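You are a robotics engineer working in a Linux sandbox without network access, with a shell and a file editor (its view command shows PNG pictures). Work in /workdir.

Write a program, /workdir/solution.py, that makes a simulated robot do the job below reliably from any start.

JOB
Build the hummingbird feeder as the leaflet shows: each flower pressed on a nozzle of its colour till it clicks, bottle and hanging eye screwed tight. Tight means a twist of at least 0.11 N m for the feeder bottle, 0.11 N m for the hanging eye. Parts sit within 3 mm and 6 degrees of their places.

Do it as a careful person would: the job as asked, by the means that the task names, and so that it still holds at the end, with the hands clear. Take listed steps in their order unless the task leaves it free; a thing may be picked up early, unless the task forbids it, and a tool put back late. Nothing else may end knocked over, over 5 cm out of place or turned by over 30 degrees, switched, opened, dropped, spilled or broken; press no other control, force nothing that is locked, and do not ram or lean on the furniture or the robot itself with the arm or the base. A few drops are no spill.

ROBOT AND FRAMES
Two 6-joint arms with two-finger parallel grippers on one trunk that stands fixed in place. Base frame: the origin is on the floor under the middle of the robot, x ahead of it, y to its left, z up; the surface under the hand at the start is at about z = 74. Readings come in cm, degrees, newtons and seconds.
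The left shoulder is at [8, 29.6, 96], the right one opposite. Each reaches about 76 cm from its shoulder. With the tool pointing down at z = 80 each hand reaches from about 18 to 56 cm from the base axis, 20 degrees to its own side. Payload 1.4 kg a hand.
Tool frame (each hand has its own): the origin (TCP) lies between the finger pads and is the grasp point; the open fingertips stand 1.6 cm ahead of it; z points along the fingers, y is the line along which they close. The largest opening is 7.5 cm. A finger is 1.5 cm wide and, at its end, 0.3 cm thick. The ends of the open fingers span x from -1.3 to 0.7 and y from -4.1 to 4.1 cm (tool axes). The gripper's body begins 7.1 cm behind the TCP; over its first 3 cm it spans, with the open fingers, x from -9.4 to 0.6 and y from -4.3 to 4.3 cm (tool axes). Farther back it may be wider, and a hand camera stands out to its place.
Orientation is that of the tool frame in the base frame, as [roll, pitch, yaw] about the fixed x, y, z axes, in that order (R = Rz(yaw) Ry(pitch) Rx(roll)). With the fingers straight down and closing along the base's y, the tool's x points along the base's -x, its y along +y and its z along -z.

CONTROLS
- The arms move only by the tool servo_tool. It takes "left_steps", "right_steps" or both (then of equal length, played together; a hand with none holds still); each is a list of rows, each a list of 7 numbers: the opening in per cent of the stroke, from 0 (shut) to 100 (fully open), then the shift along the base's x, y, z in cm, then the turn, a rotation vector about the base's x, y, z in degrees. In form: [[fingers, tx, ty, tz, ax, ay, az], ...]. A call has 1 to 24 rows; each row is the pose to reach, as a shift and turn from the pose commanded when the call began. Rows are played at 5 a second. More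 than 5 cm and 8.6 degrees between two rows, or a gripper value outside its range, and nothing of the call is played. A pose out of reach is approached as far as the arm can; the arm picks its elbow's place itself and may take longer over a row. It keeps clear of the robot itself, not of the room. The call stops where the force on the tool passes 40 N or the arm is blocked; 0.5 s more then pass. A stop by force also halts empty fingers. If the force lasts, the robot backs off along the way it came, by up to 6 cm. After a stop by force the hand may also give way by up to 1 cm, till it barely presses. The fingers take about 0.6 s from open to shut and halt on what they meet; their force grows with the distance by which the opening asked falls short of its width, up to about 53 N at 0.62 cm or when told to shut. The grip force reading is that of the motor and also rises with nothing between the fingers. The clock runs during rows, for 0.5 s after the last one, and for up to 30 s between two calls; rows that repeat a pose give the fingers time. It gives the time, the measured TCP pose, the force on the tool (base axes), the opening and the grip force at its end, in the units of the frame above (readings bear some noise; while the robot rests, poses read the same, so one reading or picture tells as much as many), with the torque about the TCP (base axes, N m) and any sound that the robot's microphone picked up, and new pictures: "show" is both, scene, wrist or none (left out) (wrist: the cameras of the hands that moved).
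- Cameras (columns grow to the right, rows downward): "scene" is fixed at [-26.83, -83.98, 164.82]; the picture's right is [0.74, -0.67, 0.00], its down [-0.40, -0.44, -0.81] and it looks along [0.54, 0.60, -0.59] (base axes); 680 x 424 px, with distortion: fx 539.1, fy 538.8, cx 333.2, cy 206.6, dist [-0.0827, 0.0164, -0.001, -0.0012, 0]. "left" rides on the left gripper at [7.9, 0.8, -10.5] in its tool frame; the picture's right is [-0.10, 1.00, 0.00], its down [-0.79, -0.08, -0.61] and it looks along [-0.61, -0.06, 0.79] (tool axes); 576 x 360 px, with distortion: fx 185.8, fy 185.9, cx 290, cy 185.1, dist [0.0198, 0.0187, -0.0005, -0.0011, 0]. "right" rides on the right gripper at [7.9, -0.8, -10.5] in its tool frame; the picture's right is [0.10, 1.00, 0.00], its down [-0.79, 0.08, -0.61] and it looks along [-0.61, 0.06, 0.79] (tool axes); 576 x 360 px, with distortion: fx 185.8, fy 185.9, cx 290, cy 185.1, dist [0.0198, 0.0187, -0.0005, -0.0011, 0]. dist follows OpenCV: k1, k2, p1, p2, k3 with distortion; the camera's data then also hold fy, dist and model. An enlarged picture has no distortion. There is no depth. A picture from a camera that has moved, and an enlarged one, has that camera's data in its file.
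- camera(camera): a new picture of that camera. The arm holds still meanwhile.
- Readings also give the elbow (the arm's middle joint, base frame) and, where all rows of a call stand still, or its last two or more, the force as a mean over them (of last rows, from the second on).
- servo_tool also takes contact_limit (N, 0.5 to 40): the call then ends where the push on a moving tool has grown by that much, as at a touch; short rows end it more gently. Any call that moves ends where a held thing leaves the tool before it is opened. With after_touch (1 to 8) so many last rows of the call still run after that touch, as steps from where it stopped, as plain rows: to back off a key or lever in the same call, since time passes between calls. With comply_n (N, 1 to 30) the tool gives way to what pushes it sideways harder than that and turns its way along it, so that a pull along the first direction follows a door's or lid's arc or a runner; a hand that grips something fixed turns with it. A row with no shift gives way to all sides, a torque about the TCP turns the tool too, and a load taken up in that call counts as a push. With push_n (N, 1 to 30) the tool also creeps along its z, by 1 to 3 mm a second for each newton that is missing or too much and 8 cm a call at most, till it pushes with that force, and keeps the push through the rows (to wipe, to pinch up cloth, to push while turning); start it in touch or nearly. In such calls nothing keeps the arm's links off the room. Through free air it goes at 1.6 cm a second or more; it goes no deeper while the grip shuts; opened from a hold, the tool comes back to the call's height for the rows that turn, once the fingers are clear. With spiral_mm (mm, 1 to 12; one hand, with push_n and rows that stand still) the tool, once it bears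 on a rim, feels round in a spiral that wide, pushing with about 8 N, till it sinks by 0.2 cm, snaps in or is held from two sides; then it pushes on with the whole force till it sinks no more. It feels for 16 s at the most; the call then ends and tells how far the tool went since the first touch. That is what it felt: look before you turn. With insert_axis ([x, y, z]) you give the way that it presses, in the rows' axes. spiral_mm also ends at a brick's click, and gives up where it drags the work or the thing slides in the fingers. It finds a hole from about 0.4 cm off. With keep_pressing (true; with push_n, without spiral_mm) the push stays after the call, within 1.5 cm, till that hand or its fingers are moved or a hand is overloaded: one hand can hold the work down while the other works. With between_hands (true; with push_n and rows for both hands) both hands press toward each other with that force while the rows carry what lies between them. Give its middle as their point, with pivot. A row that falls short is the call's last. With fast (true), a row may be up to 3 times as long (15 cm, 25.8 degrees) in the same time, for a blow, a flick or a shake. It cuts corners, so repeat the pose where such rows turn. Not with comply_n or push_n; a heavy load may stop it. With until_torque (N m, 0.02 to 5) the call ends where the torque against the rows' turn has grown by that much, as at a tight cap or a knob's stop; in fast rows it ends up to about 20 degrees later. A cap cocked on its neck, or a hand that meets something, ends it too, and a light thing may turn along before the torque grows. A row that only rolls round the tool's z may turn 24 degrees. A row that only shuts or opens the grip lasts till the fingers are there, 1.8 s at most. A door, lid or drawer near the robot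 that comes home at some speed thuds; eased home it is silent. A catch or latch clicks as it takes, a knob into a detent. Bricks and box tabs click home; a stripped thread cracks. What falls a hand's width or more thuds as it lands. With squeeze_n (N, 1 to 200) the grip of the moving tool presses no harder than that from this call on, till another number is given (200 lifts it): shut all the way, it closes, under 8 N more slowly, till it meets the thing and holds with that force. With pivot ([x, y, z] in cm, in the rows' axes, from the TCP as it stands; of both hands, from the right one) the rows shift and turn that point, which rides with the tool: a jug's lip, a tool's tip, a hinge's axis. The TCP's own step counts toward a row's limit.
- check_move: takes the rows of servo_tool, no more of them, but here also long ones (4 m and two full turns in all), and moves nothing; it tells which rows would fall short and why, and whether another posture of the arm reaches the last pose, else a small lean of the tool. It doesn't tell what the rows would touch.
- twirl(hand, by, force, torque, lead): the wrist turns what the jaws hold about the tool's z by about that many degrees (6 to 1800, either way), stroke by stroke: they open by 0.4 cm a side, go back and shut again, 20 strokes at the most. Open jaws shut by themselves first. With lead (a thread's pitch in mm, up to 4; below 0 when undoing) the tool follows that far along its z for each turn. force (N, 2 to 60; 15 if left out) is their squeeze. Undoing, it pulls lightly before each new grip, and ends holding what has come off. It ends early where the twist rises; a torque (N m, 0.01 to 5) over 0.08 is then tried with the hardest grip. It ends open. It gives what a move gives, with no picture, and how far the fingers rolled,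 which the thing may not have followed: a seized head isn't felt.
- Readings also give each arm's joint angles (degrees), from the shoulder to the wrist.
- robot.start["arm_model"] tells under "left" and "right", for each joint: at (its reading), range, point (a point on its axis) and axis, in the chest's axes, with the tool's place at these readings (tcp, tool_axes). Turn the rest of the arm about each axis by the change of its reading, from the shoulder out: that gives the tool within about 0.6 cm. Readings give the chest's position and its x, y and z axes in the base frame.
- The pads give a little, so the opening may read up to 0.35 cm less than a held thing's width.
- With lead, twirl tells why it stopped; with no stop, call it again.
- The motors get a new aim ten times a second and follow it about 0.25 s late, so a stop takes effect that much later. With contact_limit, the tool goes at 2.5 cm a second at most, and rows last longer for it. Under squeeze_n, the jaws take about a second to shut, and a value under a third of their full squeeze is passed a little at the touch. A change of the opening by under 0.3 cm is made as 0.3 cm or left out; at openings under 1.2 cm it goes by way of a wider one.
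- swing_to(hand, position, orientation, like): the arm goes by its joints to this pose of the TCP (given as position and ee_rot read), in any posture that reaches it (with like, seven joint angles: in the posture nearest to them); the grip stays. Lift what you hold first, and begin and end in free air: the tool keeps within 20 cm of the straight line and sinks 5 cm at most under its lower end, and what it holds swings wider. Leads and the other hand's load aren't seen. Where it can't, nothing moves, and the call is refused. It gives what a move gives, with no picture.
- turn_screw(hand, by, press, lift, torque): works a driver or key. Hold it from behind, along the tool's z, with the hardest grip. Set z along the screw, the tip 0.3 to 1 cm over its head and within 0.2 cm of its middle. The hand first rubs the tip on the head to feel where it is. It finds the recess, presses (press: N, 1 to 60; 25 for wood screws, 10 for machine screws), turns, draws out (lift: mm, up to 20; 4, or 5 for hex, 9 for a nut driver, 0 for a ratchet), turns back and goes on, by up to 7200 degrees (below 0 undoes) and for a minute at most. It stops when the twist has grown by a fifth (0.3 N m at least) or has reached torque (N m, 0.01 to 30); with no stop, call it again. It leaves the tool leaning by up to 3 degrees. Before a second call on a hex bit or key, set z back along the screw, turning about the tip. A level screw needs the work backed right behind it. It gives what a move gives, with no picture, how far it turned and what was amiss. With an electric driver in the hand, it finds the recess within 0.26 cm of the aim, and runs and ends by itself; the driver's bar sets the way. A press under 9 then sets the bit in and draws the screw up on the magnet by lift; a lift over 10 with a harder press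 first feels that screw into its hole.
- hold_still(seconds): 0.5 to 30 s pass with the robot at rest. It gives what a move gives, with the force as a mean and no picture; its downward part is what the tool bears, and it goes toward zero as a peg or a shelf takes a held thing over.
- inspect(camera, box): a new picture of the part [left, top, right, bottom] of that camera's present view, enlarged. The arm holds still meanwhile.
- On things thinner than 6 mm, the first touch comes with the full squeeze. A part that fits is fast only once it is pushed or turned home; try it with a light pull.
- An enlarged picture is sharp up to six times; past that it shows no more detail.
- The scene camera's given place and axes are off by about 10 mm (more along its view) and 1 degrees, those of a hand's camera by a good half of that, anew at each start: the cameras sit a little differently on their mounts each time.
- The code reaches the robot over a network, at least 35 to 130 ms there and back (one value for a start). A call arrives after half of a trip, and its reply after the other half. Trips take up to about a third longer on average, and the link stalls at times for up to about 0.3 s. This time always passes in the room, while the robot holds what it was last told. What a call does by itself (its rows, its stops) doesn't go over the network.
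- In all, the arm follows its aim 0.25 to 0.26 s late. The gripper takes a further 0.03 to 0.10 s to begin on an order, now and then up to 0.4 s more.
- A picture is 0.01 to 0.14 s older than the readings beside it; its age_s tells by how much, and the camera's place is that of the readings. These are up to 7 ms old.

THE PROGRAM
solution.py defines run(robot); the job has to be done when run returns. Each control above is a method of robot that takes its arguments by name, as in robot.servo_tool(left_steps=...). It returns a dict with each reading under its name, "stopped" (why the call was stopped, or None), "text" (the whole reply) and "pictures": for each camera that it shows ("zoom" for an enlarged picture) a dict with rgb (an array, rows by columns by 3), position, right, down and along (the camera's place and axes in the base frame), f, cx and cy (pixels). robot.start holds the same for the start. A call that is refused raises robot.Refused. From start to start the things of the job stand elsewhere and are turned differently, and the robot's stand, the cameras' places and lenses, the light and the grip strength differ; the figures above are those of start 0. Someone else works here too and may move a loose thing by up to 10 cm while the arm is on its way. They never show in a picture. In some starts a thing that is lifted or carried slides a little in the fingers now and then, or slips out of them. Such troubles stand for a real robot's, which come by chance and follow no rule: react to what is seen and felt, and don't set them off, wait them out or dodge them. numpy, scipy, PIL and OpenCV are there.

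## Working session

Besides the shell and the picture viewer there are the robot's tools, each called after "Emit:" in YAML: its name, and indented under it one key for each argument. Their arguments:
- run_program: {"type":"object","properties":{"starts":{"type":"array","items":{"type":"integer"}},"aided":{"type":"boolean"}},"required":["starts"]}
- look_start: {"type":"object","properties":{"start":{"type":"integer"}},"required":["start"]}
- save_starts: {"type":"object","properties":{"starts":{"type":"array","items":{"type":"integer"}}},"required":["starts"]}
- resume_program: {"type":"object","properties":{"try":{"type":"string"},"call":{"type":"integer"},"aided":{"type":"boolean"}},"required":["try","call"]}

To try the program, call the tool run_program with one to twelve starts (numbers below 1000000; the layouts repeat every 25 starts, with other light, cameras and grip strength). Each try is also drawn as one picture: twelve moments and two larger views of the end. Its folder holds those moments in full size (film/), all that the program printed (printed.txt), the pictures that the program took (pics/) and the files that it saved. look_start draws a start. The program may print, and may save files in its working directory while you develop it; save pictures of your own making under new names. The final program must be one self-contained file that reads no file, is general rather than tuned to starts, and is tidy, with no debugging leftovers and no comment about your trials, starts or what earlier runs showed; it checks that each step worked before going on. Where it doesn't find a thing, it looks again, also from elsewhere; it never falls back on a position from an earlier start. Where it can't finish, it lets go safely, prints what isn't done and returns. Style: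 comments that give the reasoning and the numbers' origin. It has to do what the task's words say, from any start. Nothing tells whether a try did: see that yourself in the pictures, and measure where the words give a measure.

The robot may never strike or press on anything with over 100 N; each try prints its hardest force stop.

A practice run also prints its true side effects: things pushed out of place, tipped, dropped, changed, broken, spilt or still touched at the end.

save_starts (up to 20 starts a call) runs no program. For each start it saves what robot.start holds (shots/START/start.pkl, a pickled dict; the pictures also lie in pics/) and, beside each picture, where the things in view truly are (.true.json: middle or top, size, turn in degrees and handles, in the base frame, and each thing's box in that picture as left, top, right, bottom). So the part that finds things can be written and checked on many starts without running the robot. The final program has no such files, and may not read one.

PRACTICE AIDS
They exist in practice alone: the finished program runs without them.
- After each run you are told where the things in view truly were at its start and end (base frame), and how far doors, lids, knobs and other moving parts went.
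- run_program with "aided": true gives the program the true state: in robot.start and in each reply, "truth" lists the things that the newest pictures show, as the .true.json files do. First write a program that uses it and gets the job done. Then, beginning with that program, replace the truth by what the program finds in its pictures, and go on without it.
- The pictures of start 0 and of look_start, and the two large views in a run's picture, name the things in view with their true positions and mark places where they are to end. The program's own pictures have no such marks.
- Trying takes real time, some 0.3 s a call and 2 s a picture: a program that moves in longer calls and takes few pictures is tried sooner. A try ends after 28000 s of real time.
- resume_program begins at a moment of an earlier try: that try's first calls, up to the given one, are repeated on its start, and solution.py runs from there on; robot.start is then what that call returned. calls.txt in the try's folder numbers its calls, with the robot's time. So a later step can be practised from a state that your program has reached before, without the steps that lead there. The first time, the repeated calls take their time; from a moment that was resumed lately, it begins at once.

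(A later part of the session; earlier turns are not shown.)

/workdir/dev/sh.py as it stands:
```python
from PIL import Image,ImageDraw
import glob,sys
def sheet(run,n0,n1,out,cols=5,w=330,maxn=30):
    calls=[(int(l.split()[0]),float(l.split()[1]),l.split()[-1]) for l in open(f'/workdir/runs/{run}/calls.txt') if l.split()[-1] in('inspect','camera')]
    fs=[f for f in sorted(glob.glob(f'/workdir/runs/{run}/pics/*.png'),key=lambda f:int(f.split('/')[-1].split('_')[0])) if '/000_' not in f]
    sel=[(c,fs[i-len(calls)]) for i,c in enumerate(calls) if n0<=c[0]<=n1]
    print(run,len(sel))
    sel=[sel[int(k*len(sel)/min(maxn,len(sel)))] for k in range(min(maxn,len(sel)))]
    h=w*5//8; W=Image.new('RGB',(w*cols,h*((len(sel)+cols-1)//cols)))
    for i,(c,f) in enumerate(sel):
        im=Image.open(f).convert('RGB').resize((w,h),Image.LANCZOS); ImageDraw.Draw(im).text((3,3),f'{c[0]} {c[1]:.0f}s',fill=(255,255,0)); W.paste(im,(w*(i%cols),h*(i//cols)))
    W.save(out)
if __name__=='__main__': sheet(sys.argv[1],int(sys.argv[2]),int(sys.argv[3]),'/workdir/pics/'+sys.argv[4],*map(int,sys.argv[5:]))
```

View /workdir/pics/a.png

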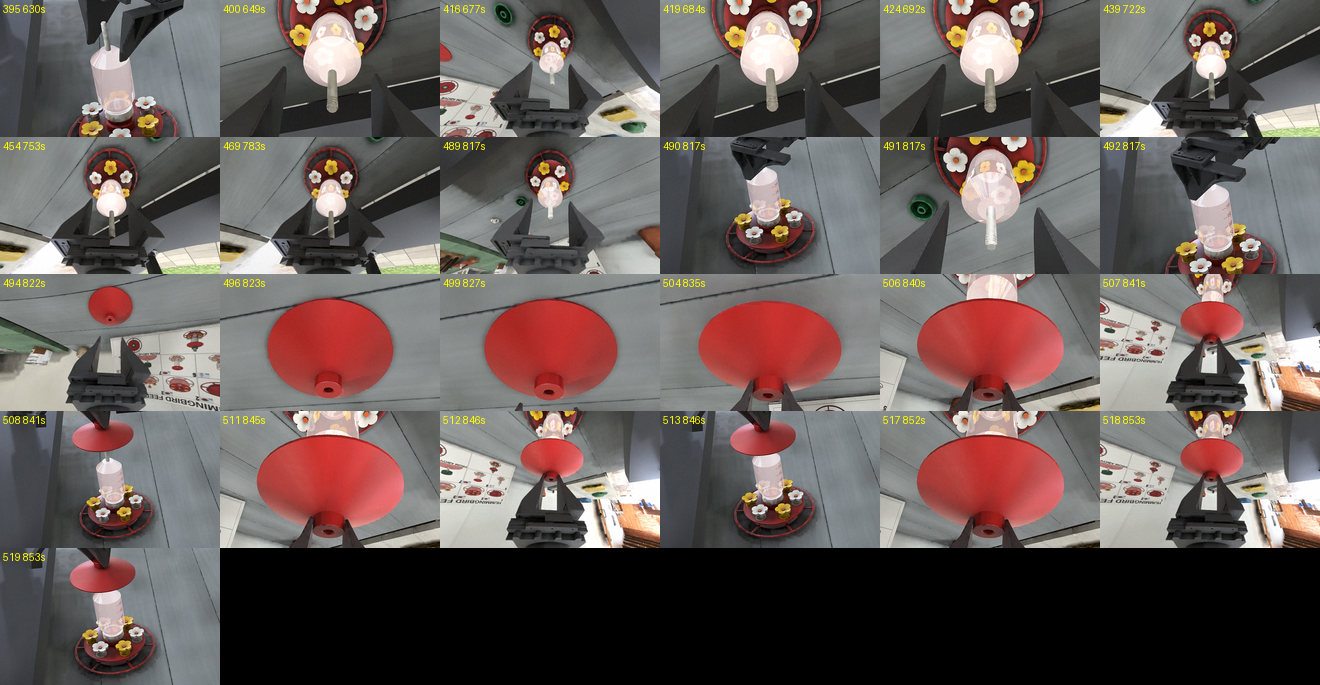

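Emit:
run_program:
  starts: [712,713,714,715,716,717,718,719,720,721,722,723]

```text
start 712: the program ran to its end; ended at 1242 s after 730 calls; force stops 0; side effects: none; picture: runs/068_start712/film.png
truly, at the start (base frame, cm): feeder basin middle [57.8, -4.5, 76.7], turned 115.0 degrees; feeder cover middle [40.5, 23.5, 74.9], turned 76.0 degrees; rain hood middle [60.6, -26.9, 75.7], turned 105.0 degrees; ant cup middle [44.6, -20.5, 75.0], turned 18.0 degrees; yellow feeder flower middle [41.2, 37.7, 75.0], turned -88.0 degrees; white feeder flower middle [56.9, 14.0, 75.0], turned -174.0 degrees; yellow feeder flower middle [41.1, -2.9, 75.0], turned 178.0 degrees; white feeder flower middle [66.5, 22.4, 75.0], turned 130.0 degrees; yellow feeder flower middle [65.5, 42.7, 75.0], turned 81.0 degrees; white feeder flower middle [52.9, 33.5, 75.0], turned 5.0 degrees; feeder bottle middle [43.5, -49.7, 76.8], turned 135.0 degrees; hanging eye middle [45.9, -31.2, 74.9], turned 42.0 degrees
truly, at the end (base frame, cm): feeder basin middle [30.8, -7.5, 76.7], turned 77.0 degrees; feeder cover middle [30.7, -7.6, 77.5], turned -65.0 degrees; rain hood middle [30.7, -7.5, 90.5], turned -38.0 degrees; ant cup middle [30.7, -7.5, 93.2], turned 24.0 degrees; yellow feeder flower middle [33.6, -3.6, 78.0], turned 99.0 degrees; white feeder flower middle [27.9, -11.6, 78.0], turned 108.0 degrees; yellow feeder flower middle [32.8, -12.0, 78.0], turned 118.0 degrees; white feeder flower middle [28.7, -3.1, 78.0], turned -4.0 degrees; yellow feeder flower middle [25.9, -7.1, 78.0], turned 36.0 degrees; white feeder flower middle [35.6, -8.0, 78.0], turned -128.0 degrees; feeder bottle middle [30.8, -7.5, 86.7], turned -145.0 degrees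; hanging eye middle [30.8, -7.5, 96.2], turned 128.0 degrees
yellow flower 2: the yellow flower is not where it was
The bottle is tight, at 0.19 N m.
hood: the right hand did not get where it should
hood: the right hand was held back by 2.5 cm
hood: the right hand did not get where it should
hood: the right hand was held back by 2.7 cm
hood: the right hand did not get where it should
The hanging eye is tight, at 0.20 N m.
The feeder is built.

start 713: the program ran to its end; ended at 1154 s after 713 calls; force stops 0; side effects: none; picture: runs/068_start713/film.png
truly, at the start (base frame, cm): feeder basin middle [44.9, -8.9, 76.7], turned -8.0 degrees; feeder cover middle [36.0, 17.2, 74.9], turned -67.0 degrees; rain hood middle [57.4, -30.5, 75.7], turned -12.0 degrees; ant cup middle [39.9, -45.0, 75.0], turned -122.0 degrees; yellow feeder flower middle [46.8, 30.2, 75.0], turned 168.0 degrees; white feeder flower middle [66.2, 22.3, 75.0], turned -131.0 degrees; yellow feeder flower middle [58.3, 18.7, 75.0], turned 16.0 degrees; white feeder flower middle [52.4, 14.9, 75.0], turned 173.0 degrees; yellow feeder flower middle [50.7, 20.3, 75.0], turned -26.0 degrees; white feeder flower middle [48.2, 43.0, 75.0], turned -179.0 degrees; feeder bottle middle [63.1, 2.1, 76.8], turned 69.0 degrees; hanging eye middle [43.0, -23.7, 74.9], turned -165.0 degrees; table football ball middle [50.2, -51.5, 76.3], turned 90.0 degrees; small wooden dish middle [50.5, -51.8, 75.4], turned -79.0 degrees
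truly, at the end (base frame, cm): feeder basin middle [29.9, -8.9, 76.7], turned -43.0 degrees; feeder cover middle [29.9, -8.9, 77.5], turned -176.0 degrees; rain hood middle [29.9, -8.9, 90.5], turned -117.0 degrees; ant cup middle [29.9, -8.9, 93.2], turned -85.0 degrees; yellow feeder flower middle [32.0, -4.5, 78.0], turned 76.0 degrees; white feeder flower middle [27.1, -4.8, 78.0], turned 117.0 degrees; yellow feeder flower middle [25.0, -9.2, 78.0], turned -97.0 degrees; white feeder flower middle [27.7, -13.3, 78.0], turned 128.0 degrees; yellow feeder flower middle [32.6, -12.9, 78.0], turned -100.0 degrees; white feeder flower middle [34.8, -8.5, 78.0], turned 26.0 degrees; feeder bottle middle [29.9, -8.9, 86.7], turned 20.0 degrees; hanging eye middle [29.9, -8.9, 96.2], turned 162.0 degrees
The bottle is tight, at 0.30 N m.
The hanging eye is tight, at 0.18 N m.
The feeder is built.

start 714: the program ran to its end; ended at 1058 s after 666 calls; force stops 0; side effects: none; picture: runs/068_start714/film.png
truly, at the start (base frame, cm): feeder basin middle [43.4, -3.4, 76.7], turned 84.0 degrees; feeder cover middle [45.1, 38.5, 74.9], turned 167.0 degrees; rain hood middle [63.7, -19.4, 75.7], turned 8.0 degrees; ant cup middle [42.5, -34.5, 75.0], turned -129.0 degrees; yellow feeder flower middle [27.1, 15.2, 75.0], turned -46.0 degrees; white feeder flower middle [73.0, 18.5, 75.0], turned -28.0 degrees; yellow feeder flower middle [53.3, 11.3, 75.0], turned -115.0 degrees; white feeder flower middle [61.2, 39.6, 75.0], turned 158.0 degrees; yellow feeder flower middle [45.4, 23.7, 75.0], turned -167.0 degrees; white feeder flower middle [58.0, 3.0, 75.0], turned -150.0 degrees; feeder bottle middle [44.6, -19.5, 76.8], turned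 -171.0 degrees; hanging eye middle [35.9, -51.2, 74.9], turned 137.0 degrees
truly, at the end (base frame, cm): feeder basin middle [32.7, -7.7, 76.7], turned 77.0 degrees; feeder cover middle [32.7, -7.6, 77.5], turned 14.0 degrees; rain hood middle [32.7, -7.7, 90.5], turned 14.0 degrees; ant cup middle [32.7, -7.6, 93.2], turned -101.0 degrees; yellow feeder flower middle [37.4, -6.4, 78.0], turned -101.0 degrees; white feeder flower middle [36.1, -11.1, 78.0], turned -121.0 degrees; yellow feeder flower middle [31.4, -12.3, 78.0], turned 148.0 degrees; white feeder flower middle [34.0, -2.9, 78.0], turned 27.0 degrees; yellow feeder flower middle [29.3, -4.1, 78.0], turned 157.0 degrees; white feeder flower middle [27.9, -8.9, 78.0], turned -131.0 degrees; feeder bottle middle [32.7, -7.7, 86.7], turned 141.0 degrees; hanging eye middle [32.7, -7.7, 96.2], turned 104.0 degrees
bottle: the bottle is not where it was
The bottle is tight, at 0.15 N m.
The hanging eye is tight, at 0.15 N m.
The feeder is built.

start 715: the program ran to its end; ended at 1100 s after 652 calls; force stops 0; side effects: none; picture: runs/068_start715/film.png
truly, at the start (base frame, cm): feeder basin middle [47.7, -26.2, 76.7], turned 87.0 degrees; feeder cover middle [29.0, -15.9, 74.9], turned -7.0 degrees; rain hood middle [48.2, -44.9, 75.7], turned -176.0 degrees; ant cup middle [35.5, -59.9, 75.0], turned -125.0 degrees; yellow feeder flower middle [49.1, 12.2, 75.0], turned 157.0 degrees; white feeder flower middle [55.0, 15.9, 75.0], turned 133.0 degrees; yellow feeder flower middle [33.5, 11.3, 75.0], turned 45.0 degrees; white feeder flower middle [70.0, 10.2, 75.0], turned -136.0 degrees; yellow feeder flower middle [48.7, -1.7, 75.0], turned -173.0 degrees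; white feeder flower middle [54.6, -13.4, 75.0], turned -113.0 degrees; feeder bottle middle [30.9, -40.4, 76.8], turned 3.0 degrees; hanging eye middle [67.6, -45.2, 74.9], turned -61.0 degrees; folded yellow t-shirt middle [42.5, 67.5, 77.1], turned -89.0 degrees; folded yellow t-shirt middle [43.5, 68.0, 75.0], turned -91.0 degrees; table football ball middle [52.0, -59.6, 76.3], turned 43.0 degrees; small wooden dish middle [52.0, -60.0, 75.4], turned -126.0 degrees
truly, at the end (base frame, cm): feeder basin middle [29.7, -6.5, 76.7], turned 79.0 degrees; feeder cover middle [29.7, -6.6, 77.5], turned -57.0 degrees; rain hood middle [29.7, -6.5, 90.5], turned 115.0 degrees; ant cup middle [29.7, -6.6, 93.2], turned -114.0 degrees; yellow feeder flower middle [32.4, -10.7, 78.0], turned 93.0 degrees; white feeder flower middle [34.6, -6.3, 78.0], turned -6.0 degrees; yellow feeder flower middle [31.9, -2.2, 78.0], turned -38.0 degrees; white feeder flower middle [27.0, -2.5, 78.0], turned 137.0 degrees; yellow feeder flower middle [24.8, -6.8, 78.0], turned 25.0 degrees; white feeder flower middle [27.5, -10.9, 78.0], turned -112.0 degrees; feeder bottle middle [29.7, -6.5, 86.7], turned 12.0 degrees; hanging eye middle [29.7, -6.5, 96.2], turned 19.0 degrees
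The bottle is tight, at 0.16 N m.
The hanging eye is tight, at 0.25 N m.
The feeder is built.

start 716: the program ran to its end; ended at 985 s after 578 calls; force stops 0; side effects: feeder cover on the floor; feeder flower on the floor; feeder flower on the floor; feeder flower on the floor; feeder flower on the floor; picture: runs/068_start716/film.png
truly, at the start (base frame, cm): feeder basin middle [50.5, -11.0, 76.7], turned -90.0 degrees; feeder cover middle [53.1, 9.4, 74.9], turned 5.0 degrees; rain hood middle [63.1, -37.2, 75.7], turned 92.0 degrees; ant cup middle [29.8, -18.7, 75.0], turned -81.0 degrees; yellow feeder flower middle [67.5, 7.4, 75.0], turned -166.0 degrees; white feeder flower middle [64.1, -7.8, 75.0], turned 123.0 degrees; yellow feeder flower middle [41.9, 6.5, 75.0], turned -75.0 degrees; white feeder flower middle [55.3, 33.2, 75.0], turned 92.0 degrees; yellow feeder flower middle [70.5, 15.4, 75.0], turned -106.0 degrees; white feeder flower middle [44.6, 21.0, 75.0], turned 84.0 degrees; feeder bottle middle [51.3, -26.2, 76.8], turned -38.0 degrees; hanging eye middle [39.2, -26.3, 74.9], turned -104.0 degrees
truly, at the end (base frame, cm): feeder basin middle [63.8, -72.4, 76.7], turned 63.0 degrees; rain hood middle [67.9, -38.2, 75.7], turned 106.0 degrees; ant cup middle [32.4, -40.8, 75.0], turned -86.0 degrees; white feeder flower middle [67.8, -3.1, 75.0], turned 106.0 degrees; white feeder flower middle [20.6, 19.8, 75.2], turned 54.0 degrees; feeder bottle middle [64.8, -8.5, 76.8], turned 52.0 degrees; hanging eye middle [39.2, -26.3, 74.9], turned -104.0 degrees
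cover: the cover has left the left hand
yellow flower 1: the yellow flower is not where it was
white flower 2: the white flower has left the left hand
white flower 2: the feeder is not where it was
white flower 2: the basin is out of reach
white flower 2: the basin is out of reach
white flower 2: the basin is out of reach
white flower 2: the basin is out of reach
white flower 2: the basin is out of reach
white flower 2: the basin is out of reach
white flower 2: the basin is out of reach
white flower 2: the basin is out of reach
white flower 2: the basin is out of reach
white flower 2: the basin is out of reach
white flower 2: the basin is out of reach
white flower 2: the basin is out of reach
Not done: white flower 2, white flower 3, bottle, hood, ant cup, hanging eye

start 717: the program ran to its end; ended at 1015 s after 633 calls; force stops 0; side effects: none; picture: runs/068_start717/film.png
truly, at the start (base frame, cm): feeder basin middle [61.2, -4.6, 76.7], turned 114.0 degrees; feeder cover middle [63.9, 16.1, 74.9], turned -94.0 degrees; rain hood middle [65.6, -31.1, 75.7], turned -109.0 degrees; ant cup middle [40.2, -30.2, 75.0], turned -166.0 degrees; yellow feeder flower middle [28.8, 18.2, 75.0], turned -78.0 degrees; white feeder flower middle [47.4, 14.7, 75.0], turned 15.0 degrees; yellow feeder flower middle [44.1, 22.1, 75.0], turned -140.0 degrees; white feeder flower middle [54.7, 39.7, 75.0], turned -117.0 degrees; yellow feeder flower middle [39.9, 30.7, 75.0], turned 19.0 degrees; white feeder flower middle [52.8, 13.9, 75.0], turned -9.0 degrees; feeder bottle middle [44.8, -20.8, 76.8], turned 177.0 degrees; hanging eye middle [45.3, -9.0, 74.9], turned -108.0 degrees
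truly, at the end (base frame, cm): feeder basin middle [30.9, -8.3, 76.7], turned 55.0 degrees; feeder cover middle [30.9, -8.2, 77.5], turned -179.0 degrees; rain hood middle [30.9, -8.3, 90.5], turned -83.0 degrees; ant cup middle [30.8, -8.3, 93.2], turned -108.0 degrees; yellow feeder flower middle [33.3, -3.9, 78.0], turned -145.0 degrees; white feeder flower middle [35.8, -8.1, 78.0], turned -114.0 degrees; yellow feeder flower middle [26.0, -8.3, 78.0], turned -154.0 degrees; white feeder flower middle [28.4, -4.0, 78.0], turned 35.0 degrees; yellow feeder flower middle [33.4, -12.4, 78.0], turned -102.0 degrees; white feeder flower middle [28.5, -12.5, 78.0], turned -81.0 degrees; feeder bottle middle [30.9, -8.3, 86.7], turned -134.0 degrees; hanging eye middle [30.9, -8.3, 96.2], turned 175.0 degrees
The bottle is tight, at 0.16 N m.
The hanging eye is tight, at 0.25 N m.
The feeder is built.

start 718: the program ran to its end; ended at 1172 s after 692 calls; force stops 0; side effects: none; picture: runs/068_start718/film.png
truly, at the start (base frame, cm): feeder basin middle [43.1, -5.8, 76.7], turned 114.0 degrees; feeder cover middle [54.8, 16.6, 74.9], turned -2.0 degrees; rain hood middle [62.4, -30.2, 75.7], turned -114.0 degrees; ant cup middle [48.1, -22.4, 75.0], turned -68.0 degrees; yellow feeder flower middle [67.1, 5.1, 75.0], turned -66.0 degrees; white feeder flower middle [68.5, 31.8, 75.0], turned -144.0 degrees; yellow feeder flower middle [44.4, 20.6, 75.0], turned -102.0 degrees; white feeder flower middle [50.7, 40.4, 75.0], turned 15.0 degrees; yellow feeder flower middle [66.7, 17.3, 75.0], turned -180.0 degrees; white feeder flower middle [34.0, 25.3, 75.0], turned 69.0 degrees; feeder bottle middle [63.2, -8.3, 76.8], turned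 -106.0 degrees; hanging eye middle [45.0, -50.9, 74.9], turned -118.0 degrees
truly, at the end (base frame, cm): feeder basin middle [32.1, -9.4, 76.7], turned 91.0 degrees; feeder cover middle [32.2, -9.3, 77.5], turned -25.0 degrees; rain hood middle [32.1, -9.4, 90.5], turned 138.0 degrees; ant cup middle [32.1, -9.4, 93.2], turned -58.0 degrees; yellow feeder flower middle [28.2, -12.2, 78.0], turned -139.0 degrees; white feeder flower middle [27.7, -7.3, 78.0], turned 108.0 degrees; yellow feeder flower middle [31.7, -4.5, 78.0], turned -171.0 degrees; white feeder flower middle [32.6, -14.2, 78.0], turned -116.0 degrees; yellow feeder flower middle [36.6, -11.4, 78.0], turned 156.0 degrees; white feeder flower middle [36.2, -6.5, 78.0], turned -47.0 degrees; feeder bottle middle [32.1, -9.4, 86.7], turned -75.0 degrees; hanging eye middle [32.1, -9.4, 96.2], turned 27.0 degrees
The bottle is tight, at 0.18 N m.
The hanging eye is tight, at 0.22 N m.
The feeder is built.

start 719: the program ran to its end; ended at 1279 s after 771 calls; force stops 1, the hardest at 202 N; side effects: none; picture: runs/068_start719/film.png
truly, at the start (base frame, cm): feeder basin middle [49.6, -15.1, 76.7], turned -92.0 degrees; feeder cover middle [34.0, 3.6, 74.9], turned -15.0 degrees; rain hood middle [59.3, -43.6, 75.7], turned 167.0 degrees; ant cup middle [37.6, -42.0, 75.0], turned -153.0 degrees; yellow feeder flower middle [59.5, 19.5, 75.0], turned 15.0 degrees; white feeder flower middle [64.7, -4.0, 75.0], turned -13.0 degrees; yellow feeder flower middle [53.6, 26.2, 75.0], turned -38.0 degrees; white feeder flower middle [44.7, 22.5, 75.0], turned -64.0 degrees; yellow feeder flower middle [33.7, 20.4, 75.0], turned -93.0 degrees; white feeder flower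 middle [70.8, -6.1, 75.0], turned 131.0 degrees; feeder bottle middle [67.4, -23.7, 76.8], turned -132.0 degrees; hanging eye middle [37.1, -21.2, 74.9], turned -169.0 degrees; table football ball middle [47.5, -57.9, 76.3], turned 75.0 degrees; small wooden dish middle [47.7, -58.3, 75.4], turned -94.0 degrees
truly, at the end (base frame, cm): feeder basin middle [33.0, -6.2, 76.7], turned 115.0 degrees; feeder cover middle [33.0, -6.2, 77.5], turned -151.0 degrees; rain hood middle [33.0, -6.2, 90.5], turned -160.0 degrees; ant cup middle [33.0, -6.2, 93.2], turned 158.0 degrees; yellow feeder flower middle [33.1, -1.3, 78.0], turned 38.0 degrees; white feeder flower middle [32.9, -11.1, 78.0], turned -96.0 degrees; yellow feeder flower middle [28.7, -8.6, 78.0], turned 145.0 degrees; white feeder flower middle [37.3, -3.9, 78.0], turned 142.0 degrees; yellow feeder flower middle [37.2, -8.8, 78.0], turned 103.0 degrees; white feeder flower middle [28.8, -3.7, 78.0], turned 10.0 degrees; feeder bottle middle [33.0, -6.2, 86.7], turned -147.0 degrees; hanging eye middle [33.0, -6.2, 96.2], turned 30.0 degrees
basin: the basin is not where it was
bottle: the bottle has left the right hand
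bottle: the right hand was stopped: stopped in row 10 (right hand): the force on the tool passed its limit at 202 N (the readings are from after the stop); the commanded pose is now the measured one
The bottle is tight, at 0.27 N m.
The hanging eye is tight, at 0.24 N m.
The feeder is built.

start 720: the program ran to its end; ended at 1116 s after 694 calls; force stops 1, the hardest at 40 N; side effects: none; picture: runs/068_start720/film.png
truly, at the start (base frame, cm): feeder basin middle [34.1, 4.5, 76.7], turned -11.0 degrees; feeder cover middle [60.5, 3.6, 74.9], turned 152.0 degrees; rain hood middle [63.9, -15.9, 75.7], turned 3.0 degrees; ant cup middle [38.4, -31.7, 75.0], turned 163.0 degrees; yellow feeder flower middle [38.3, 43.9, 75.0], turned -5.0 degrees; white feeder flower middle [49.1, 24.7, 75.0], turned -131.0 degrees; yellow feeder flower middle [55.5, 21.9, 75.0], turned -17.0 degrees; white feeder flower middle [67.7, 26.7, 75.0], turned -148.0 degrees; yellow feeder flower middle [42.9, 27.4, 75.0], turned -65.0 degrees; white feeder flower middle [66.1, 19.4, 75.0], turned -60.0 degrees; feeder bottle middle [49.3, -29.0, 76.8], turned 70.0 degrees; hanging eye middle [50.1, -10.1, 74.9], turned 83.0 degrees; table football ball middle [56.7, -36.6, 76.3], turned 79.0 degrees; small wooden dish middle [57.0, -37.0, 75.4], turned -90.0 degrees
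truly, at the end (base frame, cm): feeder basin middle [31.8, -8.1, 76.7], turned -117.0 degrees; feeder cover middle [31.8, -8.1, 77.5], turned 77.0 degrees; rain hood middle [31.8, -8.1, 90.5], turned -10.0 degrees; ant cup middle [31.8, -8.1, 93.2], turned 159.0 degrees; yellow feeder flower middle [32.9, -3.3, 78.0], turned -138.0 degrees; white feeder flower middle [36.4, -6.6, 78.0], turned 110.0 degrees; yellow feeder flower middle [27.1, -9.5, 78.0], turned 105.0 degrees; white feeder flower middle [28.2, -4.7, 78.0], turned 90.0 degrees; yellow feeder flower middle [35.3, -11.4, 78.0], turned -97.0 degrees; white feeder flower middle [30.7, -12.8, 78.0], turned -108.0 degrees; feeder bottle middle [31.8, -8.1, 86.7], turned 53.0 degrees; hanging eye middle [31.8, -8.1, 96.2], turned 83.0 degrees
bottle: the right hand was stopped: stopped in row 1 (right hand): the force on the tool passed its limit at 40 N (the readings are from after the stop); the commanded pose is now the measured one
The bottle is tight, at 0.18 N m.
hanging eye: the hanging eye cannot be brought to its place as it is held
hanging eye: the hanging eye did not stay where it was set down
The hanging eye is tight, at 0.17 N m.
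The feeder is built.

start 721: the program ran to its end; ended at 1065 s after 662 calls; force stops 0; side effects: none; picture: runs/068_start721/film.png
truly, at the start (base frame, cm): feeder basin middle [49.2, -6.6, 76.7], turned -175.0 degrees; feeder cover middle [51.2, 15.1, 74.9], turned 4.0 degrees; rain hood middle [61.2, -33.4, 75.7], turned 103.0 degrees; ant cup middle [48.1, -31.5, 75.0], turned -27.0 degrees; yellow feeder flower middle [40.9, 39.4, 75.0], turned -98.0 degrees; white feeder flower middle [59.3, 37.5, 75.0], turned 7.0 degrees; yellow feeder flower middle [30.6, 2.9, 75.0], turned -155.0 degrees; white feeder flower middle [64.0, 25.3, 75.0], turned -131.0 degrees; yellow feeder flower middle [37.4, 30.1, 75.0], turned -103.0 degrees; white feeder flower middle [51.3, 34.6, 75.0], turned 78.0 degrees; feeder bottle middle [40.9, -51.8, 76.8], turned -36.0 degrees; hanging eye middle [31.0, -22.6, 74.9], turned -47.0 degrees
truly, at the end (base frame, cm): feeder basin middle [30.8, -7.6, 76.7], turned -109.0 degrees; feeder cover middle [30.7, -7.5, 77.5], turned -35.0 degrees; rain hood middle [30.7, -7.6, 90.5], turned 127.0 degrees; ant cup middle [30.8, -7.6, 93.2], turned -72.0 degrees; yellow feeder flower middle [34.8, -10.3, 78.0], turned -121.0 degrees; white feeder flower middle [30.3, -12.4, 78.0], turned -136.0 degrees; yellow feeder flower middle [26.3, -9.6, 78.0], turned -112.0 degrees; white feeder flower middle [26.7, -4.7, 78.0], turned 141.0 degrees; yellow feeder flower middle [31.1, -2.6, 78.0], turned 158.0 degrees; white feeder flower middle [35.2, -5.4, 78.0], turned -54.0 degrees; feeder bottle middle [30.8, -7.6, 86.7], turned 36.0 degrees; hanging eye middle [30.8, -7.6, 96.2], turned 32.0 degrees
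The bottle is tight, at 0.23 N m.
The hanging eye is tight, at 0.18 N m.
The feeder is built.

start 722: the program ran to its end; ended at 1100 s after 656 calls; force stops 0; side effects: none; picture: runs/068_start722/film.png
truly, at the start (base frame, cm): feeder basin middle [43.8, -6.9, 76.7], turned -92.0 degrees; feeder cover middle [35.0, 17.5, 74.9], turned 68.0 degrees; rain hood middle [64.9, -6.0, 75.7], turned 34.0 degrees; ant cup middle [25.2, -19.4, 75.0], turned -23.0 degrees; yellow feeder flower middle [59.3, 45.6, 75.0], turned 54.0 degrees; white feeder flower middle [45.5, 35.1, 75.0], turned 59.0 degrees; yellow feeder flower middle [47.0, 23.1, 75.0], turned -86.0 degrees; white feeder flower middle [50.1, 46.2, 75.0], turned 32.0 degrees; yellow feeder flower middle [67.2, 30.0, 75.0], turned -43.0 degrees; white feeder flower middle [39.9, 43.4, 75.0], turned 168.0 degrees; feeder bottle middle [66.1, 12.9, 76.8], turned -120.0 degrees; hanging eye middle [67.2, -18.9, 74.9], turned 24.0 degrees; table football ball middle [47.1, -40.7, 76.3], turned 63.0 degrees; small wooden dish middle [47.2, -41.1, 75.4], turned -106.0 degrees
truly, at the end (base frame, cm): feeder basin middle [32.0, -6.3, 76.7], turned -91.0 degrees; feeder cover middle [32.0, -6.3, 77.5], turned 18.0 degrees; rain hood middle [32.0, -6.3, 90.5], turned 29.0 degrees; ant cup middle [32.0, -6.3, 93.2], turned 165.0 degrees; yellow feeder flower middle [31.0, -11.1, 78.0], turned -45.0 degrees; white feeder flower middle [27.4, -7.8, 78.0], turned -84.0 degrees; yellow feeder flower middle [28.4, -3.0, 78.0], turned -147.0 degrees; white feeder flower middle [35.7, -9.6, 78.0], turned 26.0 degrees; yellow feeder flower middle [36.7, -4.8, 78.0], turned -55.0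 degrees; white feeder flower middle [33.1, -1.5, 78.0], turned 69.0 degrees; feeder bottle middle [32.0, -6.3, 86.7], turned 100.0 degrees; hanging eye middle [32.0, -6.3, 96.2], turned 109.0 degrees
The bottle is tight, at 0.15 N m.
The hanging eye is tight, at 0.19 N m.
The feeder is built.

start 723: the program ran to its end; ended at 1292 s after 751 calls; force stops 0; side effects: none; picture: runs/068_start723/film.png
truly, at the start (base frame, cm): feeder basin middle [40.7, -9.9, 76.7], turned -8.0 degrees; feeder cover middle [38.2, 24.1, 74.9], turned 159.0 degrees; rain hood middle [61.9, 0.2, 75.7], turned -106.0 degrees; ant cup middle [51.0, -27.7, 75.0], turned -90.0 degrees; yellow feeder flower middle [65.4, 14.8, 75.0], turned 159.0 degrees; white feeder flower middle [58.4, 39.5, 75.0], turned 127.0 degrees; yellow feeder flower middle [56.7, 18.6, 75.0], turned -97.0 degrees; white feeder flower middle [46.7, 3.6, 75.0], turned -103.0 degrees; yellow feeder flower middle [71.0, 12.3, 75.0], turned 97.0 degrees; white feeder flower middle [62.5, 22.2, 75.0], turned -84.0 degrees; feeder bottle middle [63.7, -29.1, 76.8], turned 46.0 degrees; hanging eye middle [29.1, -33.0, 74.9], turned 46.0 degrees; table football ball middle [49.8, -48.5, 76.3], turned 50.0 degrees
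truly, at the end (base frame, cm): feeder basin middle [31.1, -8.3, 76.7], turned -42.0 degrees; feeder cover middle [31.0, -8.3, 77.5], turned 83.0 degrees; rain hood middle [31.1, -8.4, 90.5], turned -153.0 degrees; ant cup middle [31.1, -8.4, 93.2], turned 5.0 degrees; yellow feeder flower middle [35.0, -11.2, 78.0], turned 142.0 degrees; white feeder flower middle [27.1, -5.3, 78.0], turned -116.0 degrees; yellow feeder flower middle [31.6, -3.4, 78.0], turned 67.0 degrees; white feeder flower middle [35.6, -6.3, 78.0], turned -134.0 degrees; yellow feeder flower middle [26.5, -10.2, 78.0], turned -6.0 degrees; white feeder flower middle [30.5, -13.1, 78.0], turned 150.0 degrees; feeder bottle middle [31.1, -8.3, 86.7], turned 176.0 degrees; hanging eye middle [31.1, -8.3, 96.2], turned 102.0 degrees
white flower 3: the fingers met something beside the white flower
The bottle is tight, at 0.25 N m.
The hanging eye is tight, at 0.18 N m.
The feeder is built.
```

```bash
cd /workdir; python3 dev/sh.py 068_start716 330 470 a.png 6 220 42; awk '$1>=330 && $1<=450{printf "%s:%.1f%s ",$1,$2-t,($4=="servo_tool"?"":"p")} {t=$2}' runs/068_start716/calls.txt
```

```text
068_start716 121
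330:2.3 331:0.1p 332:1.9p 333:1.5p 334:0.8p 335:1.1p 336:0.9p 337:0.9p 338:0.2p 339:0.6p 340:1.0p 341:3.8 342:5.5 343:1.2 344:0.1p 345:1.1p 346:0.4p 347:1.4p 348:1.7p 349:1.5p 350:1.9p 351:2.1p 352:0.2p 353:1.4p 354:2.9p 355:2.8 356:0.1p 357:2.0p 358:3.5p 359:3.9p 360:0.6p 361:1.3p 362:2.3p 363:0.2p 364:0.6p 365:2.7p 366:2.6 367:0.1p 368:0.7p 369:0.7p 370:0.7p 371:0.8p 372:0.4p 373:3.1p 374:0.2p 375:1.2p 376:2.9p 377:3.8 378:5.5 379:2.0 380:0.1p 381:1.6p 382:2.3p 383:2.7p 384:2.1p 385:1.1p 386:1.1p 387:0.1p 388:1.4p 389:0.8p 390:3.6 391:0.1p 392:1.5p 393:1.1p 394:0.7p 395:2.4p 396:1.6p 397:0.2p 398:1.7p 399:1.1p 400:5.2 401:0.1p 402:1.2p 403:2.7p 404:0.2p 405:3.3p 406:0.2p 407:1.2p 408:2.7p 409:0.2p 410:0.7p 411:2.1p 412:4.5 413:0.1p 414:0.8p 415:1.4p 416:1.0p 417:3.5p 418:2.1p 419:0.5p 420:0.4p 421:0.4p 422:0.2p 423:1.6p 424:0.9p 425:5.8 426:2.4 427:0.1p 428:2.0p 429:3.5p 430:2.9p 431:2.0p 432:1.1p 433:0.2p 434:1.2p 435:0.8p 436:5.6 437:4.0 438:5.5 439:2.2 440:0.1p 441:2.6p 442:2.2p 443:2.6p 444:1.8p 445:2.0p 446:2.3p 447:0.2p 448:0.5p 449:3.5p 450:3.5 
```

View /workdir/pics/a.png

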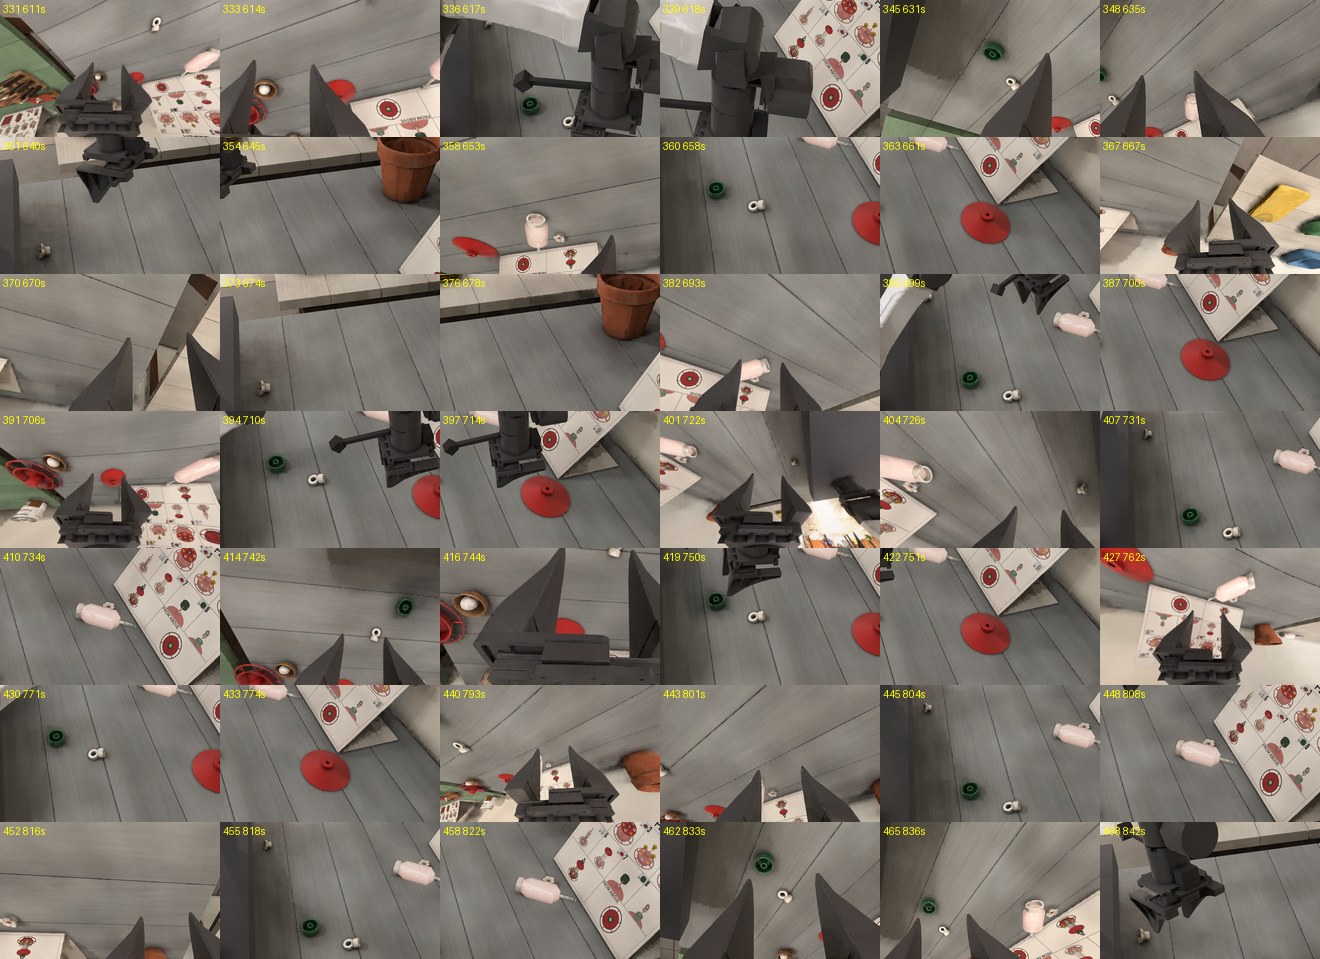

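View /workdir/runs/068_start716/film.png

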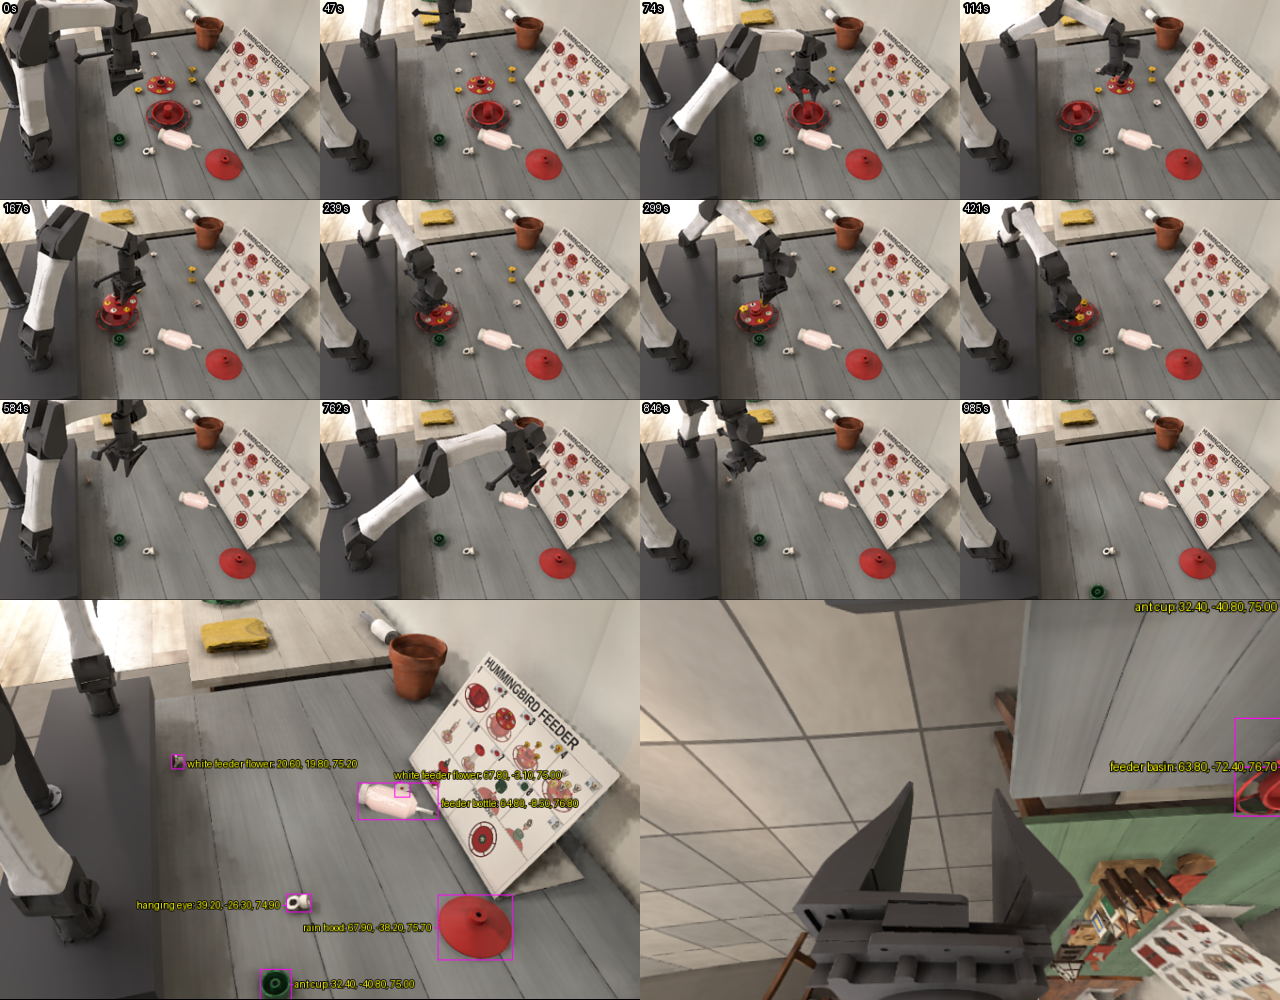

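```bash
cd /workdir; python3 dev/sh.py 068_start716 272 312 a.png 4 330 24; awk '$1>=262 && $1<=315{printf "%s:%.1f%s ",$1,$2-t,($4=="servo_tool"?"":"p")} {t=$2}' runs/068_start716/calls.txt
```

```text
068_start716 29
262:2.3 263:2.2 264:1.8 265:1.8 266:0.1p 267:5.1 268:0.1p 269:0.3p 270:0.1p 271:3.2 272:2.2 273:2.3 274:0.0p 275:0.4p 276:0.1p 277:4.2 278:1.4 279:1.4 280:1.4 281:0.1p 282:3.8p 283:8.3p 284:6.1p 285:2.9p 286:10.2p 287:8.5p 288:2.9 289:0.1p 290:3.8p 291:5.1p 292:6.0p 293:7.7p 294:10.0 295:1.2 296:5.5 297:1.1 298:0.1p 299:0.1p 300:2.7p 301:2.0p 302:2.9p 303:2.6p 304:0.6p 305:1.5p 306:2.7p 307:1.9 308:0.1p 309:2.0p 310:2.0p 311:0.6p 312:4.6p 313:0.3p 314:2.8p 315:3.3p 
```

View /workdir/pics/a.png

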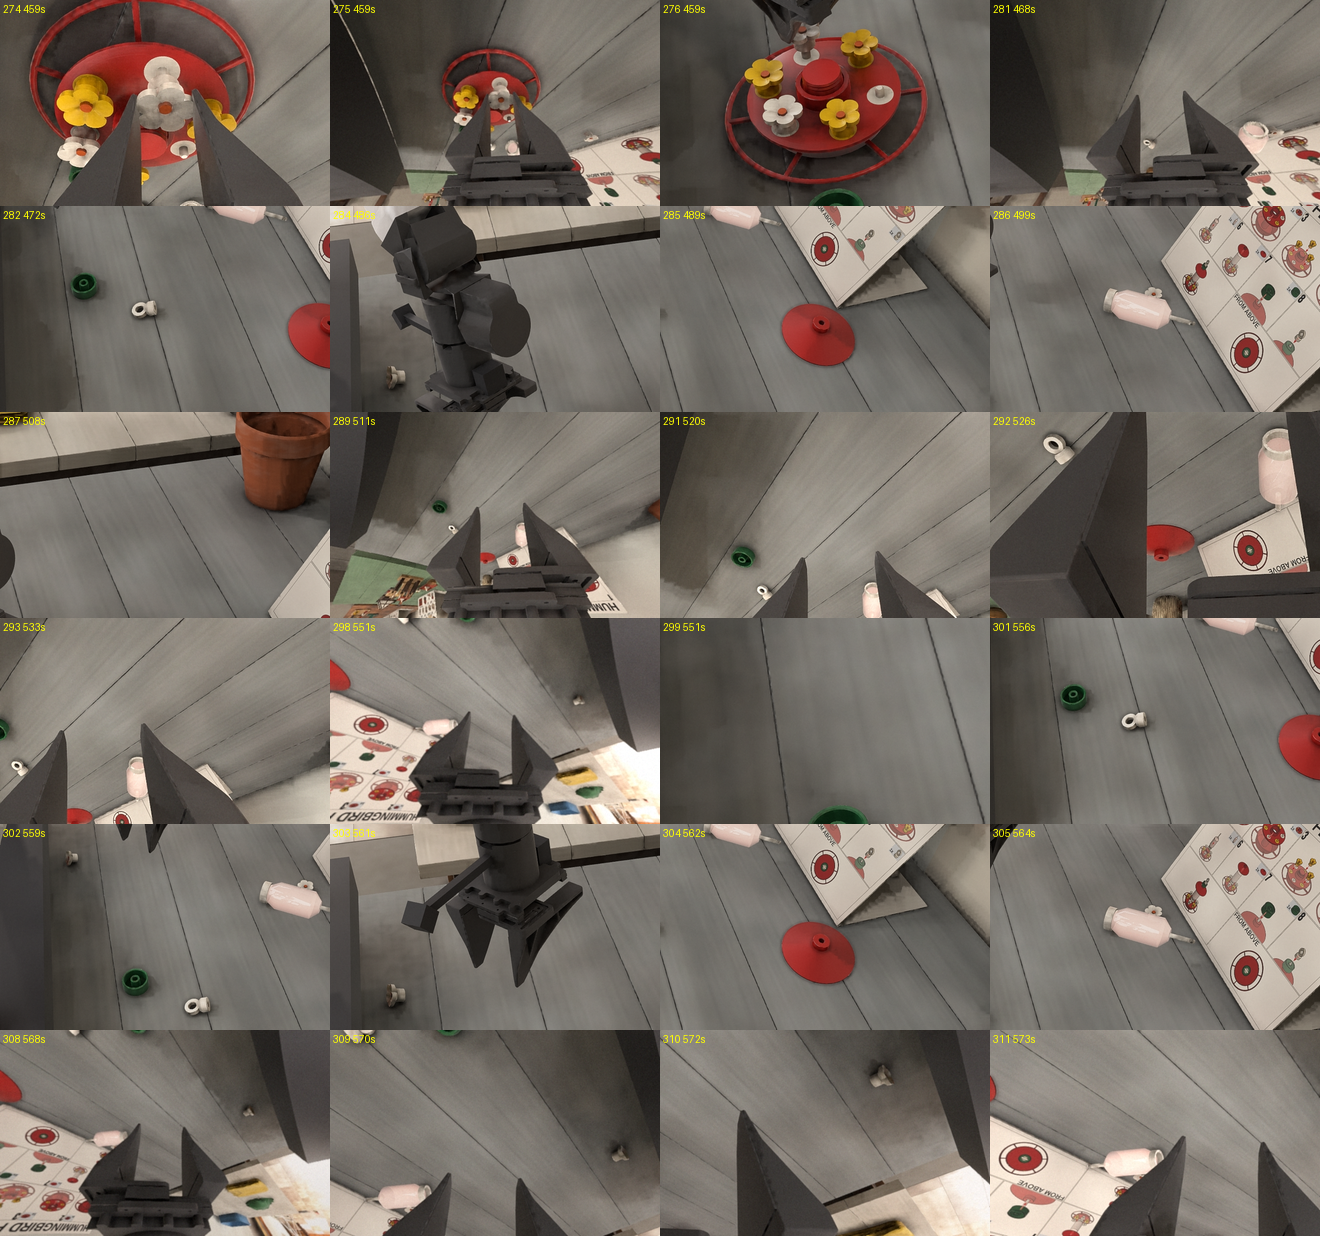

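```bash
cd /workdir; python3 dev/sh.py 068_start719 385 580 a.png 6 220 42; awk '$1>=440 && $1<=580{printf "%s:%.1f%s ",$1,$2-t,($4=="servo_tool"?"":"p")} {t=$2}' runs/068_start719/calls.txt
```

```text
068_start719 59
440:0.1p 441:3.4 442:0.1p 443:0.2p 444:0.1p 445:3.3 446:1.7 447:3.0 448:0.1p 449:0.0p 450:4.2 451:1.0 452:1.3 453:1.6 454:0.0p 455:0.1p 456:1.5p 457:0.1p 458:4.1 459:0.1p 460:2.0 461:2.2 462:2.2 463:1.7 464:1.4 465:2.2 466:2.0 467:2.5 468:2.0 469:2.0 470:1.2 471:0.9 472:1.4 473:1.4 474:3.3 475:0.1p 476:2.3 477:2.2 478:1.6 479:2.0 480:1.5 481:2.2 482:2.2 483:2.4 484:0.9 485:1.4 486:1.0 487:1.3 488:1.6 489:0.1p 490:5.2 491:0.0p 492:2.1 493:2.2 494:2.2 495:0.0p 496:2.3 497:2.1 498:1.8 499:1.6 500:2.2 501:1.9 502:2.4 503:3.0 504:3.0 505:1.3 506:1.0 507:1.4 508:1.3 509:3.4 510:0.1p 511:2.3 512:2.2 513:1.6 514:1.7 515:1.4 516:2.4 517:2.1 518:2.6 519:2.8 520:2.5 521:1.4 522:1.0 523:1.7 524:1.4 525:3.4 526:0.1p 527:2.3 528:1.6 529:1.8 530:1.5 531:2.4 532:2.2 533:1.3 534:1.6 535:1.6 536:1.6 537:1.5 538:1.2 539:1.3 540:1.4 541:1.8 542:0.0p 543:0.1p 544:0.4p 545:0.1p 546:5.4 547:0.1p 548:1.2 549:0.0p 550:2.3 551:2.3 552:2.5 553:1.6 554:0.0p 555:5.7 556:0.1p 557:0.2p 558:0.0p 559:2.6 560:0.0p 561:0.2p 562:0.1p 563:2.3 564:3.4 565:1.0 566:1.3 567:1.6 568:0.0p 569:0.1p 570:0.4p 571:0.1p 572:5.7 573:0.1p 574:1.4 575:0.0p 576:2.2 577:2.2 578:2.1 579:1.8 580:0.0p 
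```

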